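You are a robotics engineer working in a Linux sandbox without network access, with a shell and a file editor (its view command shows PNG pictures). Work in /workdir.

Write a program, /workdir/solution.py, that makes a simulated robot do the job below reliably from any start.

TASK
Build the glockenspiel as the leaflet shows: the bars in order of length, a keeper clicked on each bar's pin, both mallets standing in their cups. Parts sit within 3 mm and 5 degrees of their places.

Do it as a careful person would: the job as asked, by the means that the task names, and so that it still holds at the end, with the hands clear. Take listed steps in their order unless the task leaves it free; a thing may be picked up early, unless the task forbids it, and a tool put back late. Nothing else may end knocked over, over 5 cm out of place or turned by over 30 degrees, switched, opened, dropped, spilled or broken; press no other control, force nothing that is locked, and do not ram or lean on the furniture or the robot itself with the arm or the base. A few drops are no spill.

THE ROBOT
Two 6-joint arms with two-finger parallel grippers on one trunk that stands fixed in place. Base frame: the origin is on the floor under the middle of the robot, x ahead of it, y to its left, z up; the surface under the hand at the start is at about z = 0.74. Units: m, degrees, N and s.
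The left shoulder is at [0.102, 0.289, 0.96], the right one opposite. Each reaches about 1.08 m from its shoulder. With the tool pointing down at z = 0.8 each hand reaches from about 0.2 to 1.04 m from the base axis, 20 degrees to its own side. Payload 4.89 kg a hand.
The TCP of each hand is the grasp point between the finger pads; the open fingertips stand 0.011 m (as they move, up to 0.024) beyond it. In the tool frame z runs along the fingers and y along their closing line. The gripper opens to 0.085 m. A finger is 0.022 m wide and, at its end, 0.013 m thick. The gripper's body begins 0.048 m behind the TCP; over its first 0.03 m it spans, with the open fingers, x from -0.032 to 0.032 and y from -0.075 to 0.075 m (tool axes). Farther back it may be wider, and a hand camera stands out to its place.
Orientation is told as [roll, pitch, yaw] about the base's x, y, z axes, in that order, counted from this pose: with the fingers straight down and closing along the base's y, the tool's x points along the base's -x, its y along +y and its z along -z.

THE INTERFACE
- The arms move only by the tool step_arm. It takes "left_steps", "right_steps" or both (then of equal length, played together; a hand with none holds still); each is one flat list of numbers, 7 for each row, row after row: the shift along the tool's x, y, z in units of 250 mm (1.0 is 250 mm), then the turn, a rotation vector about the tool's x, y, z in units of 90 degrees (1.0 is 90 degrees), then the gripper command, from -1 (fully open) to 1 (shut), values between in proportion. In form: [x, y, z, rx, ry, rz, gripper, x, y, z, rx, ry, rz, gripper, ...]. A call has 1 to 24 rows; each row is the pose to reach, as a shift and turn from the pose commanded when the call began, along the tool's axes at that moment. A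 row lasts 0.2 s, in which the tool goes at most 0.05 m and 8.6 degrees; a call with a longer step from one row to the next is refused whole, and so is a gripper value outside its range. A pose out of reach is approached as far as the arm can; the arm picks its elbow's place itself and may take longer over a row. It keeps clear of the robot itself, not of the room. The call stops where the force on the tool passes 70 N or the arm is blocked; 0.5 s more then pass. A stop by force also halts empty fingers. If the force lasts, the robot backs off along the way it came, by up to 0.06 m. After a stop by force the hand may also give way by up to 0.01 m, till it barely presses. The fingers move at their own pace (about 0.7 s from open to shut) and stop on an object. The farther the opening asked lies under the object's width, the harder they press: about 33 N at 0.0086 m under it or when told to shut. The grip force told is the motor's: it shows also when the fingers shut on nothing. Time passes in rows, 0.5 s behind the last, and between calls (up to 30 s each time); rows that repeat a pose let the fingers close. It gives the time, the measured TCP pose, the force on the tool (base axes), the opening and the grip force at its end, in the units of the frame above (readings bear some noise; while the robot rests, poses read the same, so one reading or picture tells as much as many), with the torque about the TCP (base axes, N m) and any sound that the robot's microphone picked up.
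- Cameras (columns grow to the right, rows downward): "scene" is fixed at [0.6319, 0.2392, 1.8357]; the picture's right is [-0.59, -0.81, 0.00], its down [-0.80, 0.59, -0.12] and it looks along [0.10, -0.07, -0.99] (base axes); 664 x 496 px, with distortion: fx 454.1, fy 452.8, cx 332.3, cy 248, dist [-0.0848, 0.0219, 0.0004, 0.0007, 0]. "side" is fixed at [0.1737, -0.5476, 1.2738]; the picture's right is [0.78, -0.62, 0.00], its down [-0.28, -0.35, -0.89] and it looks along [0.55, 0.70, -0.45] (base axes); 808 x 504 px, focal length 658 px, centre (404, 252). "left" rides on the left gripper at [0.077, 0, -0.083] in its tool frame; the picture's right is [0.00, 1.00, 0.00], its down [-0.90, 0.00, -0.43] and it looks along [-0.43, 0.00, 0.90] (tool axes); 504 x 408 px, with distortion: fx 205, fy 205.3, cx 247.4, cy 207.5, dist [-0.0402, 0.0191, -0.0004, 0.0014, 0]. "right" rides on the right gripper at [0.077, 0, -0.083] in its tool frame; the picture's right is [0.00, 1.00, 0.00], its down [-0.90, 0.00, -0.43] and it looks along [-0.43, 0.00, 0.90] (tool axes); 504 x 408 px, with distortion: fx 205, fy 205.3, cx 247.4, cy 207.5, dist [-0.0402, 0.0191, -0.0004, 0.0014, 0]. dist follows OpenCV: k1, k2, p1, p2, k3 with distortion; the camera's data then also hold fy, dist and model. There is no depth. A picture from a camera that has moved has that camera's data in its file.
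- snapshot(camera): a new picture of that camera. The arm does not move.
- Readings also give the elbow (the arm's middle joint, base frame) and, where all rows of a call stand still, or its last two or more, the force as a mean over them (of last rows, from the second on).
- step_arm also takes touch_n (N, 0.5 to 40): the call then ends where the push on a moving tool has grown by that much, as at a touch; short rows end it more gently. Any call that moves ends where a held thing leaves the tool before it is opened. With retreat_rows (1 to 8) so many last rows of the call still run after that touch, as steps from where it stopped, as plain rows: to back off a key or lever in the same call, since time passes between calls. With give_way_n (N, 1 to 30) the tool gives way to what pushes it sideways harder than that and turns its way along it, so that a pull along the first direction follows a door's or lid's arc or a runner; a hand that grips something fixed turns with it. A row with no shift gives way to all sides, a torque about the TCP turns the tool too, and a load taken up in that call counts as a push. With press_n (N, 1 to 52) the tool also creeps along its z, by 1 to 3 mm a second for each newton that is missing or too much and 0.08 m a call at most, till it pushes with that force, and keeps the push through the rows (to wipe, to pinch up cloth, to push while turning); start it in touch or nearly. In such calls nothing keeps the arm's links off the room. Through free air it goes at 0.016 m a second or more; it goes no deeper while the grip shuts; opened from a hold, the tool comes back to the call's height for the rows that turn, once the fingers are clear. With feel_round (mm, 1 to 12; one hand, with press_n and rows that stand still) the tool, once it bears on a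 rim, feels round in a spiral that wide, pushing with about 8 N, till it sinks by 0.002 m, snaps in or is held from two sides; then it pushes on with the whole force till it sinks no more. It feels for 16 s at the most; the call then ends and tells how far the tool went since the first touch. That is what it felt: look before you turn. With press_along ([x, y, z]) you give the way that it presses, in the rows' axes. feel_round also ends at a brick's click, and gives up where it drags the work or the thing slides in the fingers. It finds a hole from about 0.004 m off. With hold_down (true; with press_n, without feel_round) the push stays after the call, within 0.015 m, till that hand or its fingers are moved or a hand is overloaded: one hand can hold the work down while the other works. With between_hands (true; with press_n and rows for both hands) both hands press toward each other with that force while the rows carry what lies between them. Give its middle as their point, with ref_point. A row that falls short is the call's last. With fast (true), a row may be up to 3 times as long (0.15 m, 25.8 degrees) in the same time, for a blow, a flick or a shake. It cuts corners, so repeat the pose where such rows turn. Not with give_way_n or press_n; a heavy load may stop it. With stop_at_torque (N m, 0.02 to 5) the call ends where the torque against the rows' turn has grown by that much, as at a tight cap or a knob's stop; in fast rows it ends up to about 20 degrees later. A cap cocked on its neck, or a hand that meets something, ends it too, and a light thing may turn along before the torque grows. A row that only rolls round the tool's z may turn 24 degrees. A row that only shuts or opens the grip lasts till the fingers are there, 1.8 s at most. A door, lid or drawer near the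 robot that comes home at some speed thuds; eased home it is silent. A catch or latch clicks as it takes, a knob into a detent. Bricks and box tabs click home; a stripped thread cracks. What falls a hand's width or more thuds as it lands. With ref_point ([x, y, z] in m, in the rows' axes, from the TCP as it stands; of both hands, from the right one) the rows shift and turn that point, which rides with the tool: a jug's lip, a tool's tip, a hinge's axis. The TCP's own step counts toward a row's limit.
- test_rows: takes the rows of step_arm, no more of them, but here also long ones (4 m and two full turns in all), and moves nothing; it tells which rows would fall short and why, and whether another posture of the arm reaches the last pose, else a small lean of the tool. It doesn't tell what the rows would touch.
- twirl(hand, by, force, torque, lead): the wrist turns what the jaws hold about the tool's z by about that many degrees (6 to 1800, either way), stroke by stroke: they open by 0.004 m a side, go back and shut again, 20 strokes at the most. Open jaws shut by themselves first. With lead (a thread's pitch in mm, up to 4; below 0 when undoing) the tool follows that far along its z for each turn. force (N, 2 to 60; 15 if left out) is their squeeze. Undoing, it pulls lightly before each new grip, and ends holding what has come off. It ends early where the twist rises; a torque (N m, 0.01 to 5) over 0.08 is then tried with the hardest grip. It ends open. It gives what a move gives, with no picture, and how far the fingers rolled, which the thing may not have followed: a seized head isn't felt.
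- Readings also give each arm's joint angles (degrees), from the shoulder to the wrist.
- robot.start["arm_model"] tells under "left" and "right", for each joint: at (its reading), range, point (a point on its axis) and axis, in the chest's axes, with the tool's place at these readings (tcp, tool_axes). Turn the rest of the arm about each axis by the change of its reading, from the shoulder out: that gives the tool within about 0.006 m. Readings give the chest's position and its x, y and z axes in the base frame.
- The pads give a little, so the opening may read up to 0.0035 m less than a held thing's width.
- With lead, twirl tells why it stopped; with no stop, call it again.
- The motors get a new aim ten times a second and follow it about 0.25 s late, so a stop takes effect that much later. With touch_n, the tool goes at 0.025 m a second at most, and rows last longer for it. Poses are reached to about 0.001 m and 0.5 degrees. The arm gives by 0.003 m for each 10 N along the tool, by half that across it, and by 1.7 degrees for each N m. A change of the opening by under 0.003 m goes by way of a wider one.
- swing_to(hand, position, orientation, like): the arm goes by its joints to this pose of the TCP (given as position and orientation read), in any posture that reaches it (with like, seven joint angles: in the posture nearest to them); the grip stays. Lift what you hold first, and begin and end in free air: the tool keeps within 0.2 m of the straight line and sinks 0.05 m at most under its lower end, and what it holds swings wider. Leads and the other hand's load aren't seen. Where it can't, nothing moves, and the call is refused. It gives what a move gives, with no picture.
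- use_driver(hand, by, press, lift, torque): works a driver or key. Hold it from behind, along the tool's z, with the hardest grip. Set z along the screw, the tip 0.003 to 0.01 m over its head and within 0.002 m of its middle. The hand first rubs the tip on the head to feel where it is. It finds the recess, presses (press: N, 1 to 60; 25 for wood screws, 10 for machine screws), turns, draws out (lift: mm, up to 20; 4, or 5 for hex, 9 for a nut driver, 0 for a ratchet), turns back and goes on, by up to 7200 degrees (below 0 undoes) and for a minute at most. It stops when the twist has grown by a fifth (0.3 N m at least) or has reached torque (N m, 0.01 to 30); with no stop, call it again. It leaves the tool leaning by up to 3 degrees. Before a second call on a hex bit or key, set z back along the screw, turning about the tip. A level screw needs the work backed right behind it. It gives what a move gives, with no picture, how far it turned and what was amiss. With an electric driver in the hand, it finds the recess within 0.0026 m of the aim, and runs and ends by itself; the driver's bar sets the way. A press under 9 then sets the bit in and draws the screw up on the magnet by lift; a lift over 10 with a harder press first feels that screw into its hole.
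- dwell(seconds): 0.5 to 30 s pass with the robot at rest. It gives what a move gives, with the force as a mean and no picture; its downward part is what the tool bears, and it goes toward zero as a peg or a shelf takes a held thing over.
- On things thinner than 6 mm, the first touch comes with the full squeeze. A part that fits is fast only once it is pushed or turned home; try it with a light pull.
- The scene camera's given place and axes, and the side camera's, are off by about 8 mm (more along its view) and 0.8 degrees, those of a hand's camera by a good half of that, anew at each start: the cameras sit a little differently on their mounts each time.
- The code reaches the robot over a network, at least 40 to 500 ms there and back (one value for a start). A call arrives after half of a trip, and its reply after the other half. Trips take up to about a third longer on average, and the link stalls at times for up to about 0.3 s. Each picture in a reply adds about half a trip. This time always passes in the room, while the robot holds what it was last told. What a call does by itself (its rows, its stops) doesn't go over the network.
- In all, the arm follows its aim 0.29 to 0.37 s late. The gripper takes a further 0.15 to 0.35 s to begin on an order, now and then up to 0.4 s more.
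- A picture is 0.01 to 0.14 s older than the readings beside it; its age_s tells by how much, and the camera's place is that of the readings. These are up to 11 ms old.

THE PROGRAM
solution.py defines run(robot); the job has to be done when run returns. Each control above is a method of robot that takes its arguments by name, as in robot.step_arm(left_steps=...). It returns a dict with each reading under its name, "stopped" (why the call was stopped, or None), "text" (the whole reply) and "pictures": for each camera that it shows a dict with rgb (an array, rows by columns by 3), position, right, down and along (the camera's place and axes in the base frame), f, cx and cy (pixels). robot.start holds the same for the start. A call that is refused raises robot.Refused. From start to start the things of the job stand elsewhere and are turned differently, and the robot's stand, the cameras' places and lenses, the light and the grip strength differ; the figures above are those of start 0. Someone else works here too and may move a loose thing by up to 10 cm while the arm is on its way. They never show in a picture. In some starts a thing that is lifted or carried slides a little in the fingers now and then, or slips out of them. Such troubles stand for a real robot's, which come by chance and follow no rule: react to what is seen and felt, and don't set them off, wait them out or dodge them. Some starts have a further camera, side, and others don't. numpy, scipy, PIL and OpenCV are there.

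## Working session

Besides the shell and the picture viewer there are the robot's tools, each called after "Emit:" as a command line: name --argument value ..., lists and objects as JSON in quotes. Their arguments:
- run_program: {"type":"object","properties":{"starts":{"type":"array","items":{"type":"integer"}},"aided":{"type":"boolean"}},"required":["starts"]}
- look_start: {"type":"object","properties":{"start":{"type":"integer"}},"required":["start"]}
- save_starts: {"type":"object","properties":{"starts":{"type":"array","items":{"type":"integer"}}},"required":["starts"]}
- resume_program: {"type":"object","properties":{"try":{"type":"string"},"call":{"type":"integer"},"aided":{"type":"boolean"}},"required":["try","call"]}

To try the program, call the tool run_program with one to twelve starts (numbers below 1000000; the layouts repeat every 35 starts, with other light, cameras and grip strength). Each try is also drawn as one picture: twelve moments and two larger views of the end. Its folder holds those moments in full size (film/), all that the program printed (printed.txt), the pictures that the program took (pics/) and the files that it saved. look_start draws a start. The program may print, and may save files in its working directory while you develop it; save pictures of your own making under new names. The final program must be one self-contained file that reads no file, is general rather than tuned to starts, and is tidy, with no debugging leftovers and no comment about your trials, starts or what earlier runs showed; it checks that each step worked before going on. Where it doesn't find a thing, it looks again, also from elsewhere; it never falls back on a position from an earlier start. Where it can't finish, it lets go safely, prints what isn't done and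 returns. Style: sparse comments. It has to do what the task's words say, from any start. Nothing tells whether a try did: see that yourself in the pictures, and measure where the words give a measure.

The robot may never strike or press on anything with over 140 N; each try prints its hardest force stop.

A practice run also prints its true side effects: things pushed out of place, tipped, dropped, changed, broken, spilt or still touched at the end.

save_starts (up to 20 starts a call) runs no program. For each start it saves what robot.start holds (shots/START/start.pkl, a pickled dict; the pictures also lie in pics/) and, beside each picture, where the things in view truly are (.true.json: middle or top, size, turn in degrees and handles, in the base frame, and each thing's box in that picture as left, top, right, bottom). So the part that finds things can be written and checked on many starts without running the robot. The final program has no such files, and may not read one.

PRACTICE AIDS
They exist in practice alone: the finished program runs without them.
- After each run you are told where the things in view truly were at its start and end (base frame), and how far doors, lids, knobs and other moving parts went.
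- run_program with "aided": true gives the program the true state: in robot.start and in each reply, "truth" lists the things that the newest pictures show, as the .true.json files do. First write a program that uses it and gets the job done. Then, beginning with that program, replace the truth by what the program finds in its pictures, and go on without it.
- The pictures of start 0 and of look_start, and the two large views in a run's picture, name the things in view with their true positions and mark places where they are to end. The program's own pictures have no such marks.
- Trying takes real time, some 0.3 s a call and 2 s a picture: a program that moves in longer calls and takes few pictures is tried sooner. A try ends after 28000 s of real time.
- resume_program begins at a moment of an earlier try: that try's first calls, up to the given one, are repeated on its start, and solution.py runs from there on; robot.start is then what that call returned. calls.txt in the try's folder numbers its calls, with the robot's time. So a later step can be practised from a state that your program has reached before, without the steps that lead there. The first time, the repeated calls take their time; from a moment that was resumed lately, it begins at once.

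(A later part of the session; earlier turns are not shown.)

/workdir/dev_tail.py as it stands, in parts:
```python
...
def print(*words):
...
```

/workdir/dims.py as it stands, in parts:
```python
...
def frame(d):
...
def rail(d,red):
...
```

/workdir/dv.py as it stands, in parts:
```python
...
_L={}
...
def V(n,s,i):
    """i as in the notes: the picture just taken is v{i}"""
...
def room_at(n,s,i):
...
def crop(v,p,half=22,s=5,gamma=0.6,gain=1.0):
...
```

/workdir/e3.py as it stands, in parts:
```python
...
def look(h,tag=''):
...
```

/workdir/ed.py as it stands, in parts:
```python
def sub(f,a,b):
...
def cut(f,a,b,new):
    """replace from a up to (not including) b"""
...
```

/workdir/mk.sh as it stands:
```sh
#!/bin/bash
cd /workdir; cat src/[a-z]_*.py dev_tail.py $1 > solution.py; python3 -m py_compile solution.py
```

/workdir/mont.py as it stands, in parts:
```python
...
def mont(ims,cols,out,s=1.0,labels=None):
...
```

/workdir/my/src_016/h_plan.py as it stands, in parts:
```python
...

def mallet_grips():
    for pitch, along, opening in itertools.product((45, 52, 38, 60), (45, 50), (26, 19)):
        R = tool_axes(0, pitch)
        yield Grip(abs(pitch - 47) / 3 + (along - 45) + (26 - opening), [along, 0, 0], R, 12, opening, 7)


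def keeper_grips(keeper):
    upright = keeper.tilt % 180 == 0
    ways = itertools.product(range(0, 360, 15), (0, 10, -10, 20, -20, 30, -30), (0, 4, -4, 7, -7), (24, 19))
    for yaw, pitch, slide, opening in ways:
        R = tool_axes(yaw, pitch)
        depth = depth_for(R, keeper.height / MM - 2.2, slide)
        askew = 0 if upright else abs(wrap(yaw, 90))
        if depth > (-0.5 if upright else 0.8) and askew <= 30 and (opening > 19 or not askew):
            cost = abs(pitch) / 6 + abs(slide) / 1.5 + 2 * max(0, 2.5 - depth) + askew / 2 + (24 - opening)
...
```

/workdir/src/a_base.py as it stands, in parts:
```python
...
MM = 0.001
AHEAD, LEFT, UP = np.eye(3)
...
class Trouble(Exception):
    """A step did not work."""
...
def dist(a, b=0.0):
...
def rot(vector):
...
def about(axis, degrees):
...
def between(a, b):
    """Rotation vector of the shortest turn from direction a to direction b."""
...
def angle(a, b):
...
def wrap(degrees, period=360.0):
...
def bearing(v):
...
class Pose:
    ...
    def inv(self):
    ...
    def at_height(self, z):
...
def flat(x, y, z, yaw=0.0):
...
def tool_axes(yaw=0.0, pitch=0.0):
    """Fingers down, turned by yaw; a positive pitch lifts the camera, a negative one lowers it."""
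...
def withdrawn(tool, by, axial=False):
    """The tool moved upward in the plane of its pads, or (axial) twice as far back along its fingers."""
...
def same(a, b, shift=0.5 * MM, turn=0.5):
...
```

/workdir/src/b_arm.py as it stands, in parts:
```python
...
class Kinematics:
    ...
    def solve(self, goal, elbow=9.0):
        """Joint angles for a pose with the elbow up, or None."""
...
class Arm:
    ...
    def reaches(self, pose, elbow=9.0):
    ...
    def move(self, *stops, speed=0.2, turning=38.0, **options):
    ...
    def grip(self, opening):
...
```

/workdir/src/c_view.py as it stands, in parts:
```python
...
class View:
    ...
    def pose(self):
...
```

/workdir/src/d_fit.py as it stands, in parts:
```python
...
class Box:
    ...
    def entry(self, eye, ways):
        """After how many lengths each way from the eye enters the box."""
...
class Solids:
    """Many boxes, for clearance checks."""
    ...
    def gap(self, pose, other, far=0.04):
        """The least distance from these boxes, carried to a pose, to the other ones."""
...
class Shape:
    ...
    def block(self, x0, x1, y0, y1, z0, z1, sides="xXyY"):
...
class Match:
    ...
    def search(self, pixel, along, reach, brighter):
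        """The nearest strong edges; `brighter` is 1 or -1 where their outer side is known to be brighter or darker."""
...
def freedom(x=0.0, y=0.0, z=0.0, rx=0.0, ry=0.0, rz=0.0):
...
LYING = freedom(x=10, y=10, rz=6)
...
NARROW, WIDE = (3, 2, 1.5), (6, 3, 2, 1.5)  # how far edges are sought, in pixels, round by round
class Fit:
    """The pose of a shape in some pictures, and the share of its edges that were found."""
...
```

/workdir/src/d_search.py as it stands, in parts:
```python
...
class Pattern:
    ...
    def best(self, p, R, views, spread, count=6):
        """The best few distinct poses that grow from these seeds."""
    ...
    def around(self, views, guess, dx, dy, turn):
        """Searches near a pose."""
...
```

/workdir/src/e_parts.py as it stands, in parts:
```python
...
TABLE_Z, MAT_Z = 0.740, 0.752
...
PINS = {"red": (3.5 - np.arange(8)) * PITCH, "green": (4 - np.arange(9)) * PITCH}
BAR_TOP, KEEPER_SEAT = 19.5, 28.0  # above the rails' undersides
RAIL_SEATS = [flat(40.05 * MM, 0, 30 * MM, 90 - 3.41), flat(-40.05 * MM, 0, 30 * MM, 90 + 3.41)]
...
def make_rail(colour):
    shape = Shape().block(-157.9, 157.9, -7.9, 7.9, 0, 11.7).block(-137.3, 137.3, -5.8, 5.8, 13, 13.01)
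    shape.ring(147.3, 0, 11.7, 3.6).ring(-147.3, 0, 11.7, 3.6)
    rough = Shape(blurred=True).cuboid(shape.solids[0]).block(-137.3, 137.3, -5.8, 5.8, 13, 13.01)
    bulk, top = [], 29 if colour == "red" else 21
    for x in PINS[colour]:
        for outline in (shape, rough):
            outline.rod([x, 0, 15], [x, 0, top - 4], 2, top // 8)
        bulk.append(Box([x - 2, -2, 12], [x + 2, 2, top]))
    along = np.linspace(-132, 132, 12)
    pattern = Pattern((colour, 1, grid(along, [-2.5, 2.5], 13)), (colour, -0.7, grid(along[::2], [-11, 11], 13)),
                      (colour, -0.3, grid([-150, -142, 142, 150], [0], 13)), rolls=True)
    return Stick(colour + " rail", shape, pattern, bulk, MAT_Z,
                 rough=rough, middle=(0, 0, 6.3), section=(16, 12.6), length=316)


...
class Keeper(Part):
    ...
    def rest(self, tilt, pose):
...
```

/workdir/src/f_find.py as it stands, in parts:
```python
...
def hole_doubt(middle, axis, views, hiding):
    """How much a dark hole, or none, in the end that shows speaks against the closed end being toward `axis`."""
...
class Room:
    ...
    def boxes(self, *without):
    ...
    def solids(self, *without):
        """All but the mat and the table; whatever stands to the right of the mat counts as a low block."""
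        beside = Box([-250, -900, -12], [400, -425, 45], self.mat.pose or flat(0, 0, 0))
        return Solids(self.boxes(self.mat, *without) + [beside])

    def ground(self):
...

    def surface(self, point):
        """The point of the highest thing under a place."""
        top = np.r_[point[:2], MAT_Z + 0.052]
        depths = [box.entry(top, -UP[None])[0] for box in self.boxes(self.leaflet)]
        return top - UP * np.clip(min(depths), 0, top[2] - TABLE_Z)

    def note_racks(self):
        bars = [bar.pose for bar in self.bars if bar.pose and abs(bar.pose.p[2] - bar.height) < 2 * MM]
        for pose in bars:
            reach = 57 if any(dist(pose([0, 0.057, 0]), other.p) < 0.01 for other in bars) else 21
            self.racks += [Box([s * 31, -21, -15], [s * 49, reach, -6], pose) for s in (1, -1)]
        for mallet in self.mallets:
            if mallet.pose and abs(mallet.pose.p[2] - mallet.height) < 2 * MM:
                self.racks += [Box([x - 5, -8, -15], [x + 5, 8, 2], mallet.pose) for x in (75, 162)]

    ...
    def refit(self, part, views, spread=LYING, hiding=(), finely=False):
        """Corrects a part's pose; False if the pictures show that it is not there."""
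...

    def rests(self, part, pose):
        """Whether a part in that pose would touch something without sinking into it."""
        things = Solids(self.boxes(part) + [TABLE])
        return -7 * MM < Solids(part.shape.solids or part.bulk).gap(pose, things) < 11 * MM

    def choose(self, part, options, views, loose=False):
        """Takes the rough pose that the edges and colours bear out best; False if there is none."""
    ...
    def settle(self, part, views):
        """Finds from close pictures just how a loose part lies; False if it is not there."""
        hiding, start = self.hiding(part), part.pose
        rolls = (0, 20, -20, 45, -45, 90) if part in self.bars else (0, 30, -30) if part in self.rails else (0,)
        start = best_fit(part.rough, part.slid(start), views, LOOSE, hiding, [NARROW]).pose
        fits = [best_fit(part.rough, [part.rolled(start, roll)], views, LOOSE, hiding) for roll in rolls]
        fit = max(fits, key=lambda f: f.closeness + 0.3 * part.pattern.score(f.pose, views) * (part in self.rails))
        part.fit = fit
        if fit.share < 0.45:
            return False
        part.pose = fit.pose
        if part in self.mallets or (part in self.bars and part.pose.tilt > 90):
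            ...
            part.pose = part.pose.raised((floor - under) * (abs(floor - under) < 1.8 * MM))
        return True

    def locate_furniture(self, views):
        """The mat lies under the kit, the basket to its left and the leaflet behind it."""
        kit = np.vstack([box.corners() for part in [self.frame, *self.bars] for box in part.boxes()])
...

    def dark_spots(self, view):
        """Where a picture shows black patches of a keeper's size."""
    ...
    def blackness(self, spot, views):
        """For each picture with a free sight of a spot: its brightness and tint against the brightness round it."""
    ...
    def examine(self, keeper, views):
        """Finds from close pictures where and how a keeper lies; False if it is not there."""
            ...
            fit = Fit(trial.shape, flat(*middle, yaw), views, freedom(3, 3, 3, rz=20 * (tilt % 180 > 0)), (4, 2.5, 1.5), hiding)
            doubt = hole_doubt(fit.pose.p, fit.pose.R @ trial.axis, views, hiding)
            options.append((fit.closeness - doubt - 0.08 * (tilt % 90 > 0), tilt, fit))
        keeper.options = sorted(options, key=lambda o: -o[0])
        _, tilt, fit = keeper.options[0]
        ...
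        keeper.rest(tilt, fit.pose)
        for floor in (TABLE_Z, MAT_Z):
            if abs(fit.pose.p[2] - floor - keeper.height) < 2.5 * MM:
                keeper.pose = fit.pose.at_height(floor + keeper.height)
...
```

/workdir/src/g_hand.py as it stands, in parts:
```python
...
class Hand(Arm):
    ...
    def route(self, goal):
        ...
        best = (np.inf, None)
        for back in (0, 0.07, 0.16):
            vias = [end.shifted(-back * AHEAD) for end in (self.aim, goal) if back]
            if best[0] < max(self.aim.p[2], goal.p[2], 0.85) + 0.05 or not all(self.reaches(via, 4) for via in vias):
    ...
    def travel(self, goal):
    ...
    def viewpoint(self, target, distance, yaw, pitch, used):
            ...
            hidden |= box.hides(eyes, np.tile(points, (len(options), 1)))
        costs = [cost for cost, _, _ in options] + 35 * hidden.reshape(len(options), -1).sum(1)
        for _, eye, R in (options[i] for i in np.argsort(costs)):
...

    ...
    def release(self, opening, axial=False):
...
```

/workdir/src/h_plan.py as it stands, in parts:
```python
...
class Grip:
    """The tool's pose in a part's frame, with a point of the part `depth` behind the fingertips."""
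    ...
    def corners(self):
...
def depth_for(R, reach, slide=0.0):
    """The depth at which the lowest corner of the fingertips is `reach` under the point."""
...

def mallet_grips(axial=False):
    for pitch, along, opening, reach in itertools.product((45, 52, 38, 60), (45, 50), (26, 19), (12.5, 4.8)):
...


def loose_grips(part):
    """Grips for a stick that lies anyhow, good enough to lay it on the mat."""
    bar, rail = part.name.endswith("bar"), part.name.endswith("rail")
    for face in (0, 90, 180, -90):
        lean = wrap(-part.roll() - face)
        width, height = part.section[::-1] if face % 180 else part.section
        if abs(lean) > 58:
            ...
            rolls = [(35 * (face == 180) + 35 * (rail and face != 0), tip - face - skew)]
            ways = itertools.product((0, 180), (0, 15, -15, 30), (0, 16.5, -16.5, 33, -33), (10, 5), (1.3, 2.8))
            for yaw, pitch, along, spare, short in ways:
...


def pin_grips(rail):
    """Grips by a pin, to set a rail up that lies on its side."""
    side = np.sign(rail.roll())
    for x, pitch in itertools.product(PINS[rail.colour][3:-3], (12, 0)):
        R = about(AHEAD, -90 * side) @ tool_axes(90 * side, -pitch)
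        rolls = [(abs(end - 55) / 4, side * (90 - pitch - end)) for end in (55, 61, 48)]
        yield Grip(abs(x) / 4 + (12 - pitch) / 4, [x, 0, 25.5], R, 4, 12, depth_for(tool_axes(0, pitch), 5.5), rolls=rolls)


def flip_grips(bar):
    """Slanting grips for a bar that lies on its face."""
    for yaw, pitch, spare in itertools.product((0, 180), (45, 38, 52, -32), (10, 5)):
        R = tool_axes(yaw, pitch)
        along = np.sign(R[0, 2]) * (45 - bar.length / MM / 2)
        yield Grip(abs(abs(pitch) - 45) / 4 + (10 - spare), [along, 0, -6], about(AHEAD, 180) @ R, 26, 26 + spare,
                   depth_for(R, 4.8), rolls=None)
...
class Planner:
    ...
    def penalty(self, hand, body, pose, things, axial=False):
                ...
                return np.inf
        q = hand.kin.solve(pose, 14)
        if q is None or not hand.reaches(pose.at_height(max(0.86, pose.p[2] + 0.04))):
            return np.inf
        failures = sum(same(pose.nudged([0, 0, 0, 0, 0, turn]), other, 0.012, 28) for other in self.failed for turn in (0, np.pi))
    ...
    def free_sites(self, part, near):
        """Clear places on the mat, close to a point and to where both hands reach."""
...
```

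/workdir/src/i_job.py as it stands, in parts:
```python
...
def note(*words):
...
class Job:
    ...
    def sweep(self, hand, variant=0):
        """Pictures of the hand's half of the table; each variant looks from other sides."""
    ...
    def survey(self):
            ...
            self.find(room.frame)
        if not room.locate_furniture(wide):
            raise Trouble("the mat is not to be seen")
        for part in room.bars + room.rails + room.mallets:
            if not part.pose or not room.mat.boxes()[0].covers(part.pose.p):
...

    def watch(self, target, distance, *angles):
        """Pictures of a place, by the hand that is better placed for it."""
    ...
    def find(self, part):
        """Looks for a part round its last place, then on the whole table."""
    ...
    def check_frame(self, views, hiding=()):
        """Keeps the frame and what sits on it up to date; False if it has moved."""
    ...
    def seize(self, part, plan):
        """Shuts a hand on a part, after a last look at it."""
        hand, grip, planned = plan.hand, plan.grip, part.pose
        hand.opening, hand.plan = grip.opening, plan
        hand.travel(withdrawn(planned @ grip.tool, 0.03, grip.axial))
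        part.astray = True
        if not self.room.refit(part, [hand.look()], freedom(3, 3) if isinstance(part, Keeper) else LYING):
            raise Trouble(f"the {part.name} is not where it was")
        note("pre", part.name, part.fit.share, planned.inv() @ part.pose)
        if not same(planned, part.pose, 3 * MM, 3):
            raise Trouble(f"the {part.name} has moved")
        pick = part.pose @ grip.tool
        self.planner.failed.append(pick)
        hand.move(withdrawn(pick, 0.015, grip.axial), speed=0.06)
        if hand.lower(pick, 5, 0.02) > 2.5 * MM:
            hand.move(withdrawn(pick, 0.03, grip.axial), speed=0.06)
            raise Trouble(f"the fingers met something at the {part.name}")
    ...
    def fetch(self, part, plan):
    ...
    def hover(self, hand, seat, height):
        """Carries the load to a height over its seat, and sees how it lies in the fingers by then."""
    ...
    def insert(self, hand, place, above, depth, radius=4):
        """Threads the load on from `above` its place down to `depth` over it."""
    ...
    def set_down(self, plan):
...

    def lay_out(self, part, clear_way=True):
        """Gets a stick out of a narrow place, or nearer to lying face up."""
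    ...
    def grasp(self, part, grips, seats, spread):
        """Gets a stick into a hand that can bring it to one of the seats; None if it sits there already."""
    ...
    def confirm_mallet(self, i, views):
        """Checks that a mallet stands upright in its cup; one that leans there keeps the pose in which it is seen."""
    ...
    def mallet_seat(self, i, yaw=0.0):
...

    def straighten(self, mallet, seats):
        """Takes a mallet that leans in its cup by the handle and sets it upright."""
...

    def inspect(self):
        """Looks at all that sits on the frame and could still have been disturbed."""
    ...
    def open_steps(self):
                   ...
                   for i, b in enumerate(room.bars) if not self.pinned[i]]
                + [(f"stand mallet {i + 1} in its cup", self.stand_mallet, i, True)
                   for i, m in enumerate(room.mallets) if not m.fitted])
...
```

View /workdir/my/a.png

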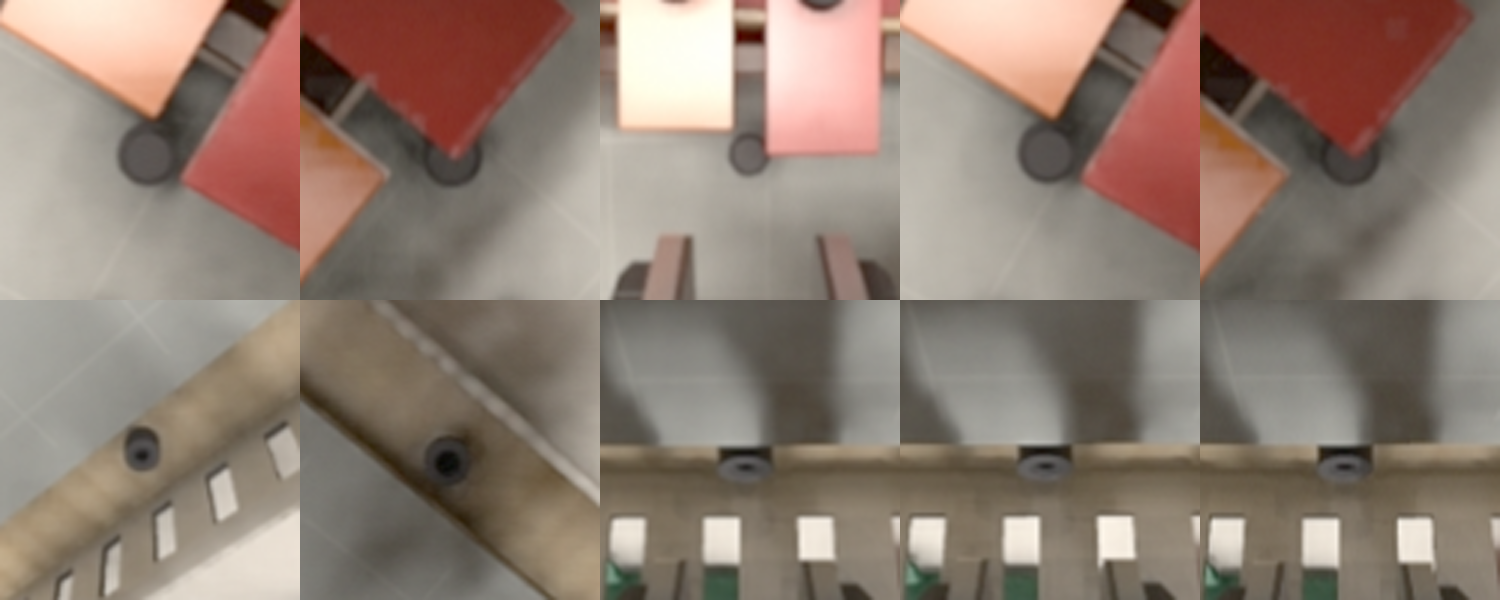

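```bash
cd /workdir && cat ed.py && cp -r src src_029 && cat > e1.py <<'E'
from ed import *
# route: second round with half the margin
sub('g','''        for back in (0, 0.07, 0.16):
            vias''','''        for margin, back in itertools.product((margin, max(margin / 2, 3 * MM)), (0, 0.07, 0.16)):
            if best[1] and not back:
                break
            vias''')
# reach of the approach
sub('h','''        q = hand.kin.solve(pose, 14)
        if q is None or not hand.reaches(pose.at_height(max(0.86, pose.p[2] + 0.04))):
''','''        q, over = hand.kin.solve(pose, 14), withdrawn(pose, 0.03, axial)
        if q is None or not hand.reaches(over) or not hand.reaches(over.at_height(max(0.86, over.p[2] + 0.01))):
''')
cut('h','def mallet_grips(','def loose_grips(','''def mallet_grips():
    for pitch, along, opening, reach in itertools.product((45, 52, 38, 60), (45, 50), (26, 19), (12.5, 4.8)):
        R = tool_axes(0, pitch)
        cost = abs(pitch - 47) / 3 + (along - 45) + (26 - opening) + (12.5 - reach)
        yield Grip(cost, [along + (12.5 - reach) / 2, 0, 0], R, 12, opening, depth_for(R, reach))


def ball_grips():
    """Grips from above for a mallet that stands."""
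    for yaw in (0, 30, -30):
        yield Grip(abs(yaw) / 10, [190.6, 0, 0], about(LEFT, 90) @ tool_axes(yaw), 21.4, 34, 7)


''')
sub('h','''    bar, rail = part.name.endswith("bar"), part.name.endswith("rail")
''','''    bar, rail = part.name.endswith("bar"), part.name.endswith("rail")
    end = part.length / MM / 2 - 12
    places = [0, 16.5, 33, *([66, 99, 130, end] if rail else [end] if bar else [])]
''')
sub('h','''itertools.product((0, 180), (0, 15, -15, 30), (0, 16.5, -16.5, 33, -33), (10, 5), (1.3, 2.8))''',
'''itertools.product((0, 180), (0, 15, -15, 30), np.union1d(places, np.negative(places)), (10, 5), (1.3, 2.8))''')
cut('h','def pin_grips(','def flip_grips(','''def pin_grips(rail):
    """Grips by a pin: to set a rail up that lies on its side, or to lift one that has no room beside it."""
    roll, top = rail.roll(), PIN_TOP[rail.colour]
    side = np.sign(roll)
    for x, pitch in itertools.product(PINS[rail.colour][3:-3], (12, 0)):
        cost = abs(x) / 4 + (12 - pitch) / 4
        if 60 < abs(roll) < 125:
            R = about(AHEAD, -90 * side) @ tool_axes(90 * side, -pitch)
            rolls = [(abs(end - 55) / 4, side * (90 - pitch - end)) for end in (55, 61, 48)]
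            yield Grip(cost, [x, 0, 25.5], R, 4, 12, depth_for(tool_axes(0, pitch), 5.5), rolls=rolls)
        for yaw in (90, -90, 0, 180) if abs(roll) < 30 and not pitch else ():
            yield Grip(18 + cost, [x, 0, top], tool_axes(yaw), 4, 11, top - 14.5)


''')
sub('e','''BAR_TOP, KEEPER_SEAT = 19.5, 28.0  # above the rails' undersides''','''PIN_TOP, BAR_TOP, KEEPER_SEAT = {"red": 29, "green": 21}, 19.5, 28.0  # above the rails' undersides''')
sub('e','''[], 29 if colour == "red" else 21''','''[], PIN_TOP[colour]''')
cut('i','    def lay_out(','        part.astray = True\n        if not shove','''    def loose_plan(self, part, ignore=None):
        grips = [*loose_grips(part), *(pin_grips(part) if part in self.room.rails else ())]
        if part in self.room.bars and abs(part.roll()) > 160:
            grips += flip_grips(part)
        return self.planner.plan(part, grips, self.planner.free_sites(part, part.pose(part.middle)), stick_ways, 0.012, ignore=ignore)

    def lay_out(self, part):
        """Gets a stick out of a narrow place, or nearer to lying face up."""
        room, own = self.room, Solids(part.boxes())
        if plan := self.loose_plan(part):
            note("lay out", part.name, plan.hand.name, self.planner.cost, part.pose @ plan.grip.tool, plan.way[0], len(plan.way))
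            self.fetch(part, plan)
            return self.set_down(plan)
        for other in room.bars + room.rails + room.mallets:
            if (other is not part and other.pose and not other.fitted and own.gap(Pose(), Solids(other.boxes())) < 0.03
                    and self.loose_plan(part, other) and (plan := self.loose_plan(other))):
                note("lay out other", other.name)
                self.fetch(other, plan)
                self.set_down(plan)
                return self.find(other)
        shove = self.planner.shove(part)
''')
cut('i','    def straighten(','    def inspect(','''    def straighten(self, mallet, seat):
        """Takes a mallet that leans in its cup by the ball and sets it upright."""
        mallet.pose, mallet.astray = Pose(mallet.pose.p, rot(between(UP, mallet.pose.R[:, 0])) @ seat.R), True
        plan = self.planner.plan(mallet, ball_grips(), [(0, seat)])
        if not plan:
            raise Trouble("no hand gets at the leaning mallet")
        hand = plan.hand
        self.seize(mallet, plan)
        hand.move((seat @ hand.hold.inv()).at_height(hand.aim.p[2]), speed=0.01, touch_n=3)
        hand.release(plan.grip.opening)

    def stand_mallet(self, i):
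        mallet, seat = self.room.mallets[i], self.mallet_seat(i)
        if mallet.astray and not any(hand.load for hand in self.hands):
            self.confirm_mallet(i, self.watch(seat(mallet.middle), 0.3, (-40, -10), (40, -10)))
            if mallet.fitted:
                return
        if mallet.pose and not mallet.astray and angle(mallet.pose.R[:, 0], UP) < 10:
            self.straighten(mallet, seat)
        else:
            seats = [(abs(yaw) / 10, self.mallet_seat(i, yaw)) for yaw in (0, 25, -25, 50, -50, 80)]
            hand = self.grasp(mallet, mallet_grips(), seats, 10 * MM)
            yaw = wrap(bearing(-hand.plan.site.R[:, 2]) - self.room.frame.pose.yaw)
            self.insert(hand, self.hover(hand, lambda: self.mallet_seat(i, yaw), 0.036), 0.031, 0)
            hand.release(0.024, axial=True)
        mallet.pose, mallet.fitted = self.mallet_seat(i), True

''')
cut('i','        hand.opening, hand.plan = grip.opening, plan','        hand.move(withdrawn(pick, 0.015','''        hand.opening, hand.plan = grip.opening, plan
        self.planner.failed.append(planned @ grip.tool)
        hand.travel(withdrawn(planned @ grip.tool, 0.03, grip.axial))
        part.astray = True
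        spread, hiding = (freedom(3, 3), self.room.mat.boxes()) if isinstance(part, Keeper) else (LYING, ())
        if not self.room.refit(part, [hand.look()], spread, hiding):
            raise Trouble(f"the {part.name} is not where it was")
        note("pre", part.name, part.fit.share, planned.inv() @ part.pose)
        if not same(planned, part.pose, 3 * MM, 3):
            self.planner.failed.pop()
            raise Trouble(f"the {part.name} has moved")
        pick = part.pose @ grip.tool
''')
sub('i','''self.stand_mallet, i, True)''','''self.stand_mallet, i, all(b.fitted for b in room.bars))''')
# furniture
cut('f','    def locate_furniture(','    def dark_spots(','''    def locate_mat(self, views):
        kit = np.vstack([box.corners() for part in [self.frame, *self.bars] for box in part.boxes()])
        guess = flat(*(kit.min(0) + kit.max(0))[:2] / 2, MAT_Z)
        return self.choose(self.mat, self.mat.pattern.around(views, guess, 0.06, 0.12, 6), views)

    def locate_beside(self, thing, views):
        """The basket stands to the left of the mat and the leaflet behind it."""
        x, y, *spread = (0.05, 0.55, 0.08, 0.06, 8) if thing is self.basket else (0.25, 0, 0.06, 0.25, 14)
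        guess = (self.mat.pose @ flat(x, y, 0)).at_height(TABLE_Z)
        return self.choose(thing, thing.pattern.around(views, guess, *spread), views)

''')
sub('i','''        if not room.locate_furniture(wide):
            raise Trouble("the mat is not to be seen")
''','''        self.find_furniture(wide)
''')
sub('i','''    def watch(self, target, distance, *angles):''','''    def find_furniture(self, views):
        room, views = self.room, list(views)
        for variant in range(1, 5):
            if room.locate_mat(views):
                break
            if variant == 4:
                raise Trouble("the mat is not to be seen")
            views += [view for hand in self.hands for view in self.sweep(hand, variant)]
        for thing, spot in ((room.leaflet, [0.17, 0, 0]), (room.basket, [0.03, 0.47, 0.03])):
            for yaw in (0, 45, -45):
                if yaw or thing is room.basket:
                    views += self.watch(room.mat.pose(spot), 0.33, (yaw, 15))
                if room.locate_beside(thing, views):
                    break

    def watch(self, target, distance, *angles):''')
sub('f','''        """All but the mat and the table; whatever stands to the right of the mat counts as a low block."""
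        beside = Box([-250, -900, -12], [400, -425, 45], self.mat.pose or flat(0, 0, 0))
        return Solids(self.boxes(self.mat, *without) + [beside])
''','''        """All but the mat and the table; whatever unknown stands beside the mat counts as a low block."""
        mat = self.mat.pose or flat(0, 0, 0)
        unknown = [Box([-250, -900, -12], [400, -425, 45], mat), Box([-250, 400, -12], [400, 900, 60], mat)]
        return Solids(self.boxes(self.mat, *without) + unknown[:1 if self.basket.pose else 2])
''')
# keeper on its floor
cut('f','    def surface(','    def note_racks(','''    def surface(self, point, height=MAT_Z + 0.052):
        """The point of the highest thing under a place."""
        top = np.r_[point[:2], height]
        depths = [box.entry(top, -UP[None])[0] for box in self.boxes(self.leaflet, *self.keepers)]
        return top - UP * np.clip(min(depths), 0, top[2] - TABLE_Z)

''')
cut('f','            doubt = hole_doubt(fit','        keeper.options =','''            rests = np.array([self.surface(fit.pose.p, fit.pose.p[2])[2], TABLE_Z, MAT_Z]) + trial.height
            rests = rests[np.abs(rests - fit.pose.p[2]) < np.array([6, 2.5, 2.5]) * MM] if tilt % 90 == 0 else []
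            if len(rests):
                fit = Fit(trial.shape, fit.pose.at_height(rests[-1]), views, freedom(3, 3, rz=20 * (tilt == 90)), NARROW, hiding)
            doubt = hole_doubt(fit.pose.p, fit.pose.R @ trial.axis, views, hiding)
            options.append((fit.closeness - doubt - 0.1 * (not len(rests)), tilt, fit))
''')
cut('f','''        for floor in (TABLE_Z, MAT_Z):
            if abs(fit''','        return True\n\n\n','')
E
python3 e1.py && ./mk.sh && tail -30 src/f_find.py; ls t*.py
```

```text
def sub(f,a,b):
    f='/workdir/src/'+[x for x in __import__('os').listdir('/workdir/src') if x.startswith(f)][0]
    s=open(f).read(); assert s.count(a)==1,(f,s.count(a),a); open(f,'w').write(s.replace(a,b))
def cut(f,a,b,new):
    """replace from a up to (not including) b"""
    f='/workdir/src/'+[x for x in __import__('os').listdir('/workdir/src') if x.startswith(f)][0]
    s=open(f).read(); assert s.count(a)==1,(f,s.count(a),a); i=s.index(a); j=s.index(b,i+1) if b else len(s); open(f,'w').write(s[:i]+new+s[j:])
            shade = not anywhere and any(box.covers(spot, 4 * MM) for box in shady)
            shade |= any(dist(np.cross(dark - spot, way)) < 9 * MM for dark in [*self.frame.pose(CUPS), *self.shadows])
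            if not known and not shade and plausible(spot, False):
                self.keepers.append(Keeper(0, Pose(spot)))

    def examine(self, keeper, views):
        """Finds from close pictures where and how a keeper lies; False if it is not there."""
        steps = np.arange(-4, 5) * 2 * MM
        spots = keeper.pose.p + np.array(list(itertools.product(steps, steps, 1.5 * steps)))
        spots = spots[spots[:, 2] > TABLE_Z + 3 * MM]
        shade = sum(np.log(contrast(spots, view)) for view in views) / len(views)
        middle = spots[(shade + 10 * np.linalg.norm(spots - keeper.pose.p, axis=1)).argmin()]
        hiding, options = self.near(middle, 0.1, keeper), []
        for tilt, yaw in [(0, 0), (180, 0), *itertools.product((45, 90, 135), range(0, 360, 45))]:
            trial = Keeper(tilt, None)
            fit = Fit(trial.shape, flat(*middle, yaw), views, freedom(3, 3, 3, rz=20 * (tilt % 180 > 0)), (4, 2.5, 1.5), hiding)
            rests = np.array([self.surface(fit.pose.p, fit.pose.p[2])[2], TABLE_Z, MAT_Z]) + trial.height
            rests = rests[np.abs(rests - fit.pose.p[2]) < np.array([6, 2.5, 2.5]) * MM] if tilt % 90 == 0 else []
            if len(rests):
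                fit = Fit(trial.shape, fit.pose.at_height(rests[-1]), views, freedom(3, 3, rz=20 * (tilt == 90)), NARROW, hiding)
            doubt = hole_doubt(fit.pose.p, fit.pose.R @ trial.axis, views, hiding)
            options.append((fit.closeness - doubt - 0.1 * (not len(rests)), tilt, fit))
        keeper.options = sorted(options, key=lambda o: -o[0])
        _, tilt, fit = keeper.options[0]
        if fit.share + fit.closeness < 1.13 or shade.min() > -0.35 or min(self.blackness(fit.pose.p, views), default=0) > 0.7:
            return False
        keeper.rest(tilt, fit.pose)
        return True


t.py
t1.py
t10.py
t11.py
t12.py
t13.py
t14.py
t15.py
t2.py
t20.py
t21.py
t3.py
t4.py
t5.py
t6.py
t7.py
t8.py
t8b.py
t9.py
tab.py
```

```bash
cd /workdir && cat > t22.py <<'E'
from dv import *
from dv import _L
import multiprocessing as mp, re
def job(d):
    n,s=int(d[5:8]),int(d.split('start')[1]); out=[]; seen=set()
    for l in open(d+'/notes.txt'):
        w=l.split()
        if len(w)>4 and w[3]=='keeper':
            i=int(w[2][1:]); p=np.array(re.search(r'<\[(.*?)\]',l).group(1).split(),float)/1e3
            old=(w[4]=='True',int(re.search(r'\[\[\S+ (\d+)',l).group(1)))
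            key=(*(p[:2]*100).round(),old)
            if key in seen: continue
            seen.add(key)
            r=room_at(n,s,i); k=min(r.keepers,key=lambda k:dist(k.pose.p[:2],p[:2]) if k.pose else 9)
            k.pose=Pose(p); ok=r.examine(k,[V(n,s,i-1),V(n,s,i)])
            new=(ok,k.options[0][1]); ch=(old[0]!=ok) or (ok and (old[1]!=new[1] or dist(k.pose.p,p)>1.2*MM))
            out.append((ch,f"{n} {s} v{i} {old} {new} {(p*1e3).round(1)} {(k.options[0][2].pose.p*1e3).round(1)} {[(round(o[0],2),o[1]) for o in k.options[:3]]} {k.options[0][2].share:.2f}"))
    _L.clear(); return out
if __name__=='__main__':
  with mp.Pool(3) as P:
    tot=0
    for o in P.imap(job,sorted(glob.glob('runs/02[789]_start*'))):
        tot+=len(o)
        for ch,t in o:
            if ch: print(t)
    print(tot)
E
nproc; time python3 t22.py
```

```text
2
27 11 v110 (True, 90) (False, 90) [713.4 413.3 770.6] [713.1 411.3 767.6] [(0.44, 90), (0.43, 90), (0.43, 45)] 0.55
27 13 v242 (True, 90) (True, 45) [704.3 189.4 772.4] [704.3 189.2 772.2] [(np.float64(0.46), 45), (0.46, 135), (0.44, 90)] 0.64
27 13 v360 (True, 90) (False, 90) [720.7 407.6 766.6] [713.2 411.6 769.8] [(0.45, 90), (0.43, 90), (0.35, 90)] 0.57
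27 15 v148 (True, 180) (False, 90) [ 802.  -146.6  749.1] [ 800.7 -149.1  746.5] [(0.41, 90), (0.28, 45), (np.float64(0.26), 135)] 0.48
27 15 v260 (True, 90) (False, 45) [719.3 467.1 749.1] [716.8 467.3 752.2] [(0.37, 45), (0.36, 45), (0.35, 135)] 0.55
28 14 v28 (True, 0) (False, 0) [933.5 189.6 746. ] [934.1 190.  746. ] [(np.float64(0.54), 0), (np.float64(0.49), 180), (np.float64(0.46), 90)] 0.57
29 21 v63 (True, 0) (False, 0) [940.3 142.8 746. ] [940.5 142.7 746. ] [(np.float64(0.47), 0), (0.47, 90), (0.41, 90)] 0.64
29 21 v138 (True, 90) (False, 45) [704.8 271.5 758.5] [704.9 273.7 761.3] [(np.float64(0.38), 45), (np.float64(0.28), 135), (0.19, 90)] 0.50
29 23 v81 (True, 0) (True, 0) [742.4 388.9 761.2] [742.9 388.9 758. ] [(np.float64(0.54), 0), (np.float64(0.39), 180), (np.float64(0.38), 135)] 0.69
388
real	1m51.497s
user	3m36.546s
sys	0m1.927s
```

```bash
cd /workdir && cat > e2.py <<'E'
from ed import *
cut('f','            rests = np.array([self.surface(fit',None,'''            doubt = hole_doubt(fit.pose.p, fit.pose.R @ trial.axis, views, hiding)
            options.append((fit.closeness - doubt - 0.08 * (tilt % 90 > 0), tilt, fit))
        keeper.options = sorted(options, key=lambda o: -o[0])
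        _, tilt, fit = keeper.options[0]
        if fit.share + fit.closeness < 1.13 or shade.min() > -0.35 or min(self.blackness(fit.pose.p, views), default=0) > 0.7:
            return False
        keeper.rest(tilt, fit.pose)
        for floor, within in ((self.surface(fit.pose.p, fit.pose.p[2])[2], 5.5), (TABLE_Z, 2.5), (MAT_Z, 2.5)):
            if abs(fit.pose.p[2] - floor - keeper.height) < within * MM and (tilt % 90 == 0 or within < 5):
                keeper.pose = Fit(keeper.shape, fit.pose.at_height(floor + keeper.height), views, freedom(2, 2), NARROW, hiding).pose
        return True


''')
sub('f','for floor, within in','for floor, slack in'); sub('f','< within * MM and (tilt % 90 == 0 or within < 5)','< slack * MM and (tilt % 90 == 0 or slack < 5)')
E
python3 e2.py && ./mk.sh && time python3 t22.py; cat > t21.py <<'E'
exec(open('dv.py').read())
ims=[]
for n,s,i,p in ((28,14,28,[0.9335,0.1896,0.746]),(29,21,63,[0.9403,0.1428,0.746]),(27,15,148,[0.802,-0.1466,0.749]),(29,21,138,[0.7048,0.2715,0.7585])):
    for k in (i-1,i): ims.append(crop(V(n,s,k),p,40,4))
mont(ims,4,'my/a.png',1.0)
for i in (82,85,88):
    r=room_at(29,46,i); k=min(r.keepers,key=lambda k:dist(k.pose.p,[0.821,0.4815,0.746])); b=k.pose
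    print(r.refit(k,[V(29,46,i)],freedom(3,3),r.mat.boxes()),k.fit.share,k.fit.count,b.inv()@k.pose)
E
python3 t21.py
```

```text
27 11 v110 (True, 90) (False, 90) [713.4 413.3 770.6] [713.1 411.3 767.6] [(0.54, 90), (0.53, 90), (0.45, 45)] 0.55
27 13 v242 (True, 90) (False, 90) [704.3 189.4 772.4] [704.3 188.9 772.4] [(0.54, 90), (np.float64(0.48), 45), (0.48, 135)] 0.58
27 13 v360 (True, 90) (False, 90) [720.7 407.6 766.6] [713.2 411.6 769.8] [(0.55, 90), (0.53, 90), (0.45, 90)] 0.57
27 15 v148 (True, 180) (False, 0) [ 802.  -146.6  749.1] [ 802.2 -146.6  749.6] [(np.float64(0.3), 0), (0.3, 45), (np.float64(0.28), 135)] 0.30
27 15 v260 (True, 90) (False, 0) [719.3 467.1 749.1] [718.8 467.3 752.1] [(0.47, 0), (0.44, 90), (0.42, 90)] 0.57
29 21 v138 (True, 90) (False, 45) [704.8 271.5 758.5] [704.9 273.7 761.3] [(np.float64(0.4), 45), (0.36, 90), (0.33, 90)] 0.50
29 23 v81 (True, 0) (False, 0) [742.4 388.9 761.2] [742.1 389.  763.2] [(np.float64(0.49), 0), (np.float64(0.4), 135), (np.float64(0.39), 135)] 0.64
388
False 0.48539014538575237 16 <[0. 0. 0.] [0. 0. 0.]>
False 0.43779195266635895 15 <[0. 0. 0.] [0. 0. 0.]>
True 0.622650435392287 16 <[-0.2 -1.5  0. ] [0. 0. 0.]>
real	1m39.018s
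user	3m11.851s
sys	0m1.841s
```

View /workdir/my/a.png

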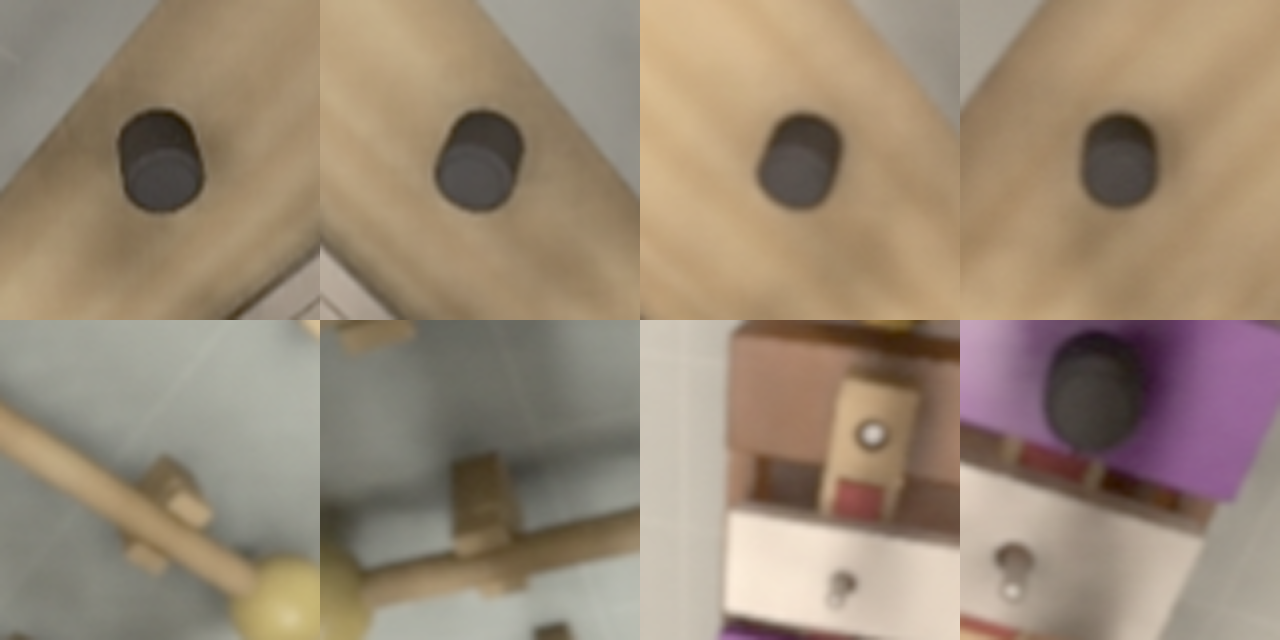

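```bash
cd /workdir && cat > e3.py <<'E'
from ed import *
sub('g','+ 35 * hidden.reshape','+ 55 * hidden.reshape')
cut('i','        spread, hiding = (freedom(3, 3), self','        note("pre"','''        if not self.room.recheck(part, hand.look()):
            raise Trouble(f"the {part.name} is not where it was")
''')
sub('f','''    def rests(self, part, pose):''','''    def recheck(self, part, view):
        """Corrects a lying part's pose from one picture; False if the part has gone."""
        if not isinstance(part, Keeper):
            return self.refit(part, [view])
        return self.refit(part, [view], freedom(3, 3), self.mat.boxes()) or (self.blackness(part.pose.p, [view]) < 0.6).all()

    def rests(self, part, pose):''')
E
python3 e3.py && cat x4.py && cat > x5.py <<'E'

def work(self):
    self.survey(); room=self.room
    for i in (0,1): self.stand_mallet(i)
    def look():
        views=self.watch(room.frame.pose([0,-0.17,0.1]),0.3,(0,5))+self.watch(room.frame.pose([0,-0.07,0.05]),0.3,(0,5))+self.watch(room.frame.pose([0,0.07,0.05]),0.3,(0,5))
        self.check_frame(views)
        for i in (0,1): self.confirm_mallet(i,views)
    look()
    for k,(i,way) in enumerate([(0,0),(1,90),(0,-90),(1,180),(0,120),(1,-45)]):
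        hand=max(self.hands,key=lambda h:dist(h.aim.p,h.home.p)); m=room.mallets[i]
        try:
            m.pose=self.mallet_seat(i)
            plan=self.planner.plan(m,ball_grips(),[(0,self.mallet_seat(i))]); self.seize(m,plan); hand=plan.hand
            s=self.mallet_seat(i); hand.move(Pose(s.p+UP*0.014,about(about(UP,way+90)@AHEAD,2.9)@s.R)@Pose([-0.014,0,0])@hand.hold.inv(),speed=0.01); hand.release(0.036)
            m.pose=s
            note('odd tipped',i,way); look()
            for _ in range(3):
                todo=[n for n in (0,1) if not room.mallets[n].fitted]
                if not todo: break
                self.stand_mallet(todo[0]); note('odd straightened',todo[0]); look()
        except Trouble as t: print(t)
Job.work=work
E
./mk.sh x5.py
```

```text
def work(self):
    self.survey(); room=self.room
    rel=lambda k: room.mat.pose.inv()(k.pose.p)
    tight=min(room.keepers,key=lambda k: min(dist(rel(k)[:2],[0.185,0.36]),dist(rel(k)[:2],[0.08,0.387])))
    def attempt(k,action):
        try:
            if self.look_at_keeper(k):
                builtins.print("before",k.pose,k.tilt); action(k)
                known=set(room.keepers)
                if not self.look_at_keeper(k):
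                    k=min([o for o in room.keepers if o.urgent],key=lambda o: dist(o.pose.p,k.pose.p)); self.look_at_keeper(k)
                builtins.print("after",k.pose,k.tilt)
        except Trouble as t: print(t)
        self.empty_hands(); return k
    for k in sorted(room.keepers,key=lambda k: dist(k.pose.p,tight.pose.p))[1:3]:
        if dist(k.pose.p,tight.pose.p)<0.05: attempt(k,self.stand_up)
    attempt(tight,self.stand_up)
    edge=[k for k in room.keepers if 0.175<rel(k)[0]<0.2]
    if edge: attempt(edge[0],self.draw_out)
Job.work=work
Job.open_steps=lambda self: []
```

Emit:
run_program --starts '[13,21]' --aided true

```text
start 13: the program ran to its end; ended at 408 s after 238 calls; force stops 0; side effects: none; picture: runs/030_start13/film.png
truly, at the start (base frame, m): glockenspiel frame middle [0.655, 0.271, 0.772], turned -90.0 degrees; red felt rail middle [0.78, 0.275, 0.767], turned -90.0 degrees; green felt rail middle [0.833, 0.275, 0.762], turned -90.0 degrees; red note bar middle [0.66, -0.079, 0.764], turned -90.0 degrees; orange note bar middle [0.66, 0.035, 0.764], turned -90.0 degrees; yellow note bar middle [0.66, -0.136, 0.764], turned -90.0 degrees; green note bar middle [0.66, -0.022, 0.764], turned -90.0 degrees; teal note bar middle [0.838, -0.022, 0.764], turned -90.0 degrees; blue note bar middle [0.838, -0.136, 0.764], turned -90.0 degrees; purple note bar middle [0.838, 0.035, 0.764], turned -90.0 degrees; white note bar middle [0.838, -0.079, 0.764], turned -90.0 degrees; mallet middle [0.741, -0.197, 0.767], turned -90.0 degrees; mallet middle [0.741, -0.247, 0.767], turned -90.0 degrees; bar keeper middle [0.891, 0.354, 0.758], turned 88.0 degrees; bar keeper middle [1.002, 0.336, 0.746], turned -173.0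 degrees; bar keeper middle [0.952, 0.413, 0.746], turned -169.0 degrees
truly, at the end (base frame, m): glockenspiel frame middle [0.655, 0.271, 0.772], turned -90.0 degrees; red felt rail middle [0.78, 0.275, 0.767], turned -90.0 degrees; green felt rail middle [0.833, 0.275, 0.762], turned -90.0 degrees; red note bar middle [0.66, -0.079, 0.764], turned -90.0 degrees; orange note bar middle [0.66, 0.035, 0.764], turned -90.0 degrees; yellow note bar middle [0.66, -0.136, 0.764], turned -90.0 degrees; green note bar middle [0.66, -0.022, 0.764], turned -90.0 degrees; teal note bar middle [0.838, -0.022, 0.764], turned -90.0 degrees; blue note bar middle [0.838, -0.136, 0.764], turned -90.0 degrees; purple note bar middle [0.838, 0.035, 0.764], turned -90.0 degrees; white note bar middle [0.838, -0.079, 0.764], turned -90.0 degrees; mallet middle [0.685, 0.108, 0.862], turned -90.0 degrees; mallet middle [0.625, 0.109, 0.862], turned -89.0 degrees; bar keeper middle [0.891, 0.354, 0.758], turned 88.0 degrees; bar keeper middle [1.002, 0.336, 0.746], turned -173.0 degrees; bar keeper middle [0.952, 0.413, 0.746], turned -169.0 degrees
c238 Not done: mount the red rail; mount the green rail; lay the red bar; lay the orange bar; lay the yellow bar; lay the green bar; lay the teal bar; lay the blue bar; lay the purple bar; lay the white bar; click a keeper on the red bar; click a keeper on the orange bar; click a keeper on the yellow bar; click a keeper on the green bar; click a keeper on the teal bar; click a keeper on the blue bar; click a keeper on the purple bar; click a keeper on the white bar.

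start 21: the program ran to its end; ended at 446 s after 240 calls; force stops 0; side effects: none; picture: runs/030_start21/film.png
truly, at the start (base frame, m): glockenspiel frame middle [0.655, 0.371, 0.772], turned -90.0 degrees; red felt rail middle [0.78, 0.375, 0.767], turned -90.0 degrees; green felt rail middle [0.852, 0.338, 0.762], turned -89.0 degrees; red note bar middle [0.66, 0.021, 0.764], turned -90.0 degrees; orange note bar middle [0.66, 0.135, 0.764], turned -90.0 degrees; yellow note bar middle [0.66, -0.036, 0.764], turned -90.0 degrees; green note bar middle [0.66, 0.078, 0.764], turned -90.0 degrees; teal note bar middle [0.838, 0.078, 0.764], turned -90.0 degrees; blue note bar middle [0.838, -0.036, 0.764], turned -90.0 degrees; purple note bar middle [0.838, 0.135, 0.764], turned -90.0 degrees; white note bar middle [0.838, 0.021, 0.764], turned -90.0 degrees; mallet middle [0.741, -0.097, 0.767], turned -90.0 degrees; mallet middle [0.741, -0.147, 0.767], turned -90.0 degrees; bar keeper middle [0.987, 0.492, 0.746], turned -125.0 degrees; bar keeper middle [0.927, 0.565, 0.746], turned -155.0 degrees; bar keeper middle [0.912, 0.185, 0.758], turned -48.0 degrees
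truly, at the end (base frame, m): glockenspiel frame middle [0.655, 0.371, 0.772], turned -90.0 degrees; red felt rail middle [0.78, 0.375, 0.767], turned -90.0 degrees; green felt rail middle [0.852, 0.338, 0.762], turned -89.0 degrees; red note bar middle [0.66, 0.021, 0.764], turned -90.0 degrees; orange note bar middle [0.66, 0.135, 0.764], turned -90.0 degrees; yellow note bar middle [0.66, -0.036, 0.764], turned -90.0 degrees; green note bar middle [0.66, 0.078, 0.764], turned -90.0 degrees; teal note bar middle [0.838, 0.078, 0.764], turned -90.0 degrees; blue note bar middle [0.838, -0.036, 0.764], turned -90.0 degrees; purple note bar middle [0.838, 0.135, 0.764], turned -90.0 degrees; white note bar middle [0.838, 0.021, 0.764], turned -90.0 degrees; mallet middle [0.685, 0.209, 0.862], turned -92.0 degrees; mallet middle [0.625, 0.209, 0.862], turned -88.0 degrees; bar keeper middle [0.987, 0.492, 0.746], turned -125.0 degrees; bar keeper middle [0.912, 0.185, 0.758], turned -48.0 degrees; bar keeper middle [0.81, 0.547, 0.758], turned -179.0 degrees
c240 Not done: mount the red rail; mount the green rail; lay the red bar; lay the orange bar; lay the yellow bar; lay the green bar; lay the teal bar; lay the blue bar; lay the purple bar; lay the white bar; click a keeper on the red bar; click a keeper on the orange bar; click a keeper on the yellow bar; click a keeper on the green bar; click a keeper on the teal bar; click a keeper on the blue bar; click a keeper on the purple bar; click a keeper on the white bar.
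```

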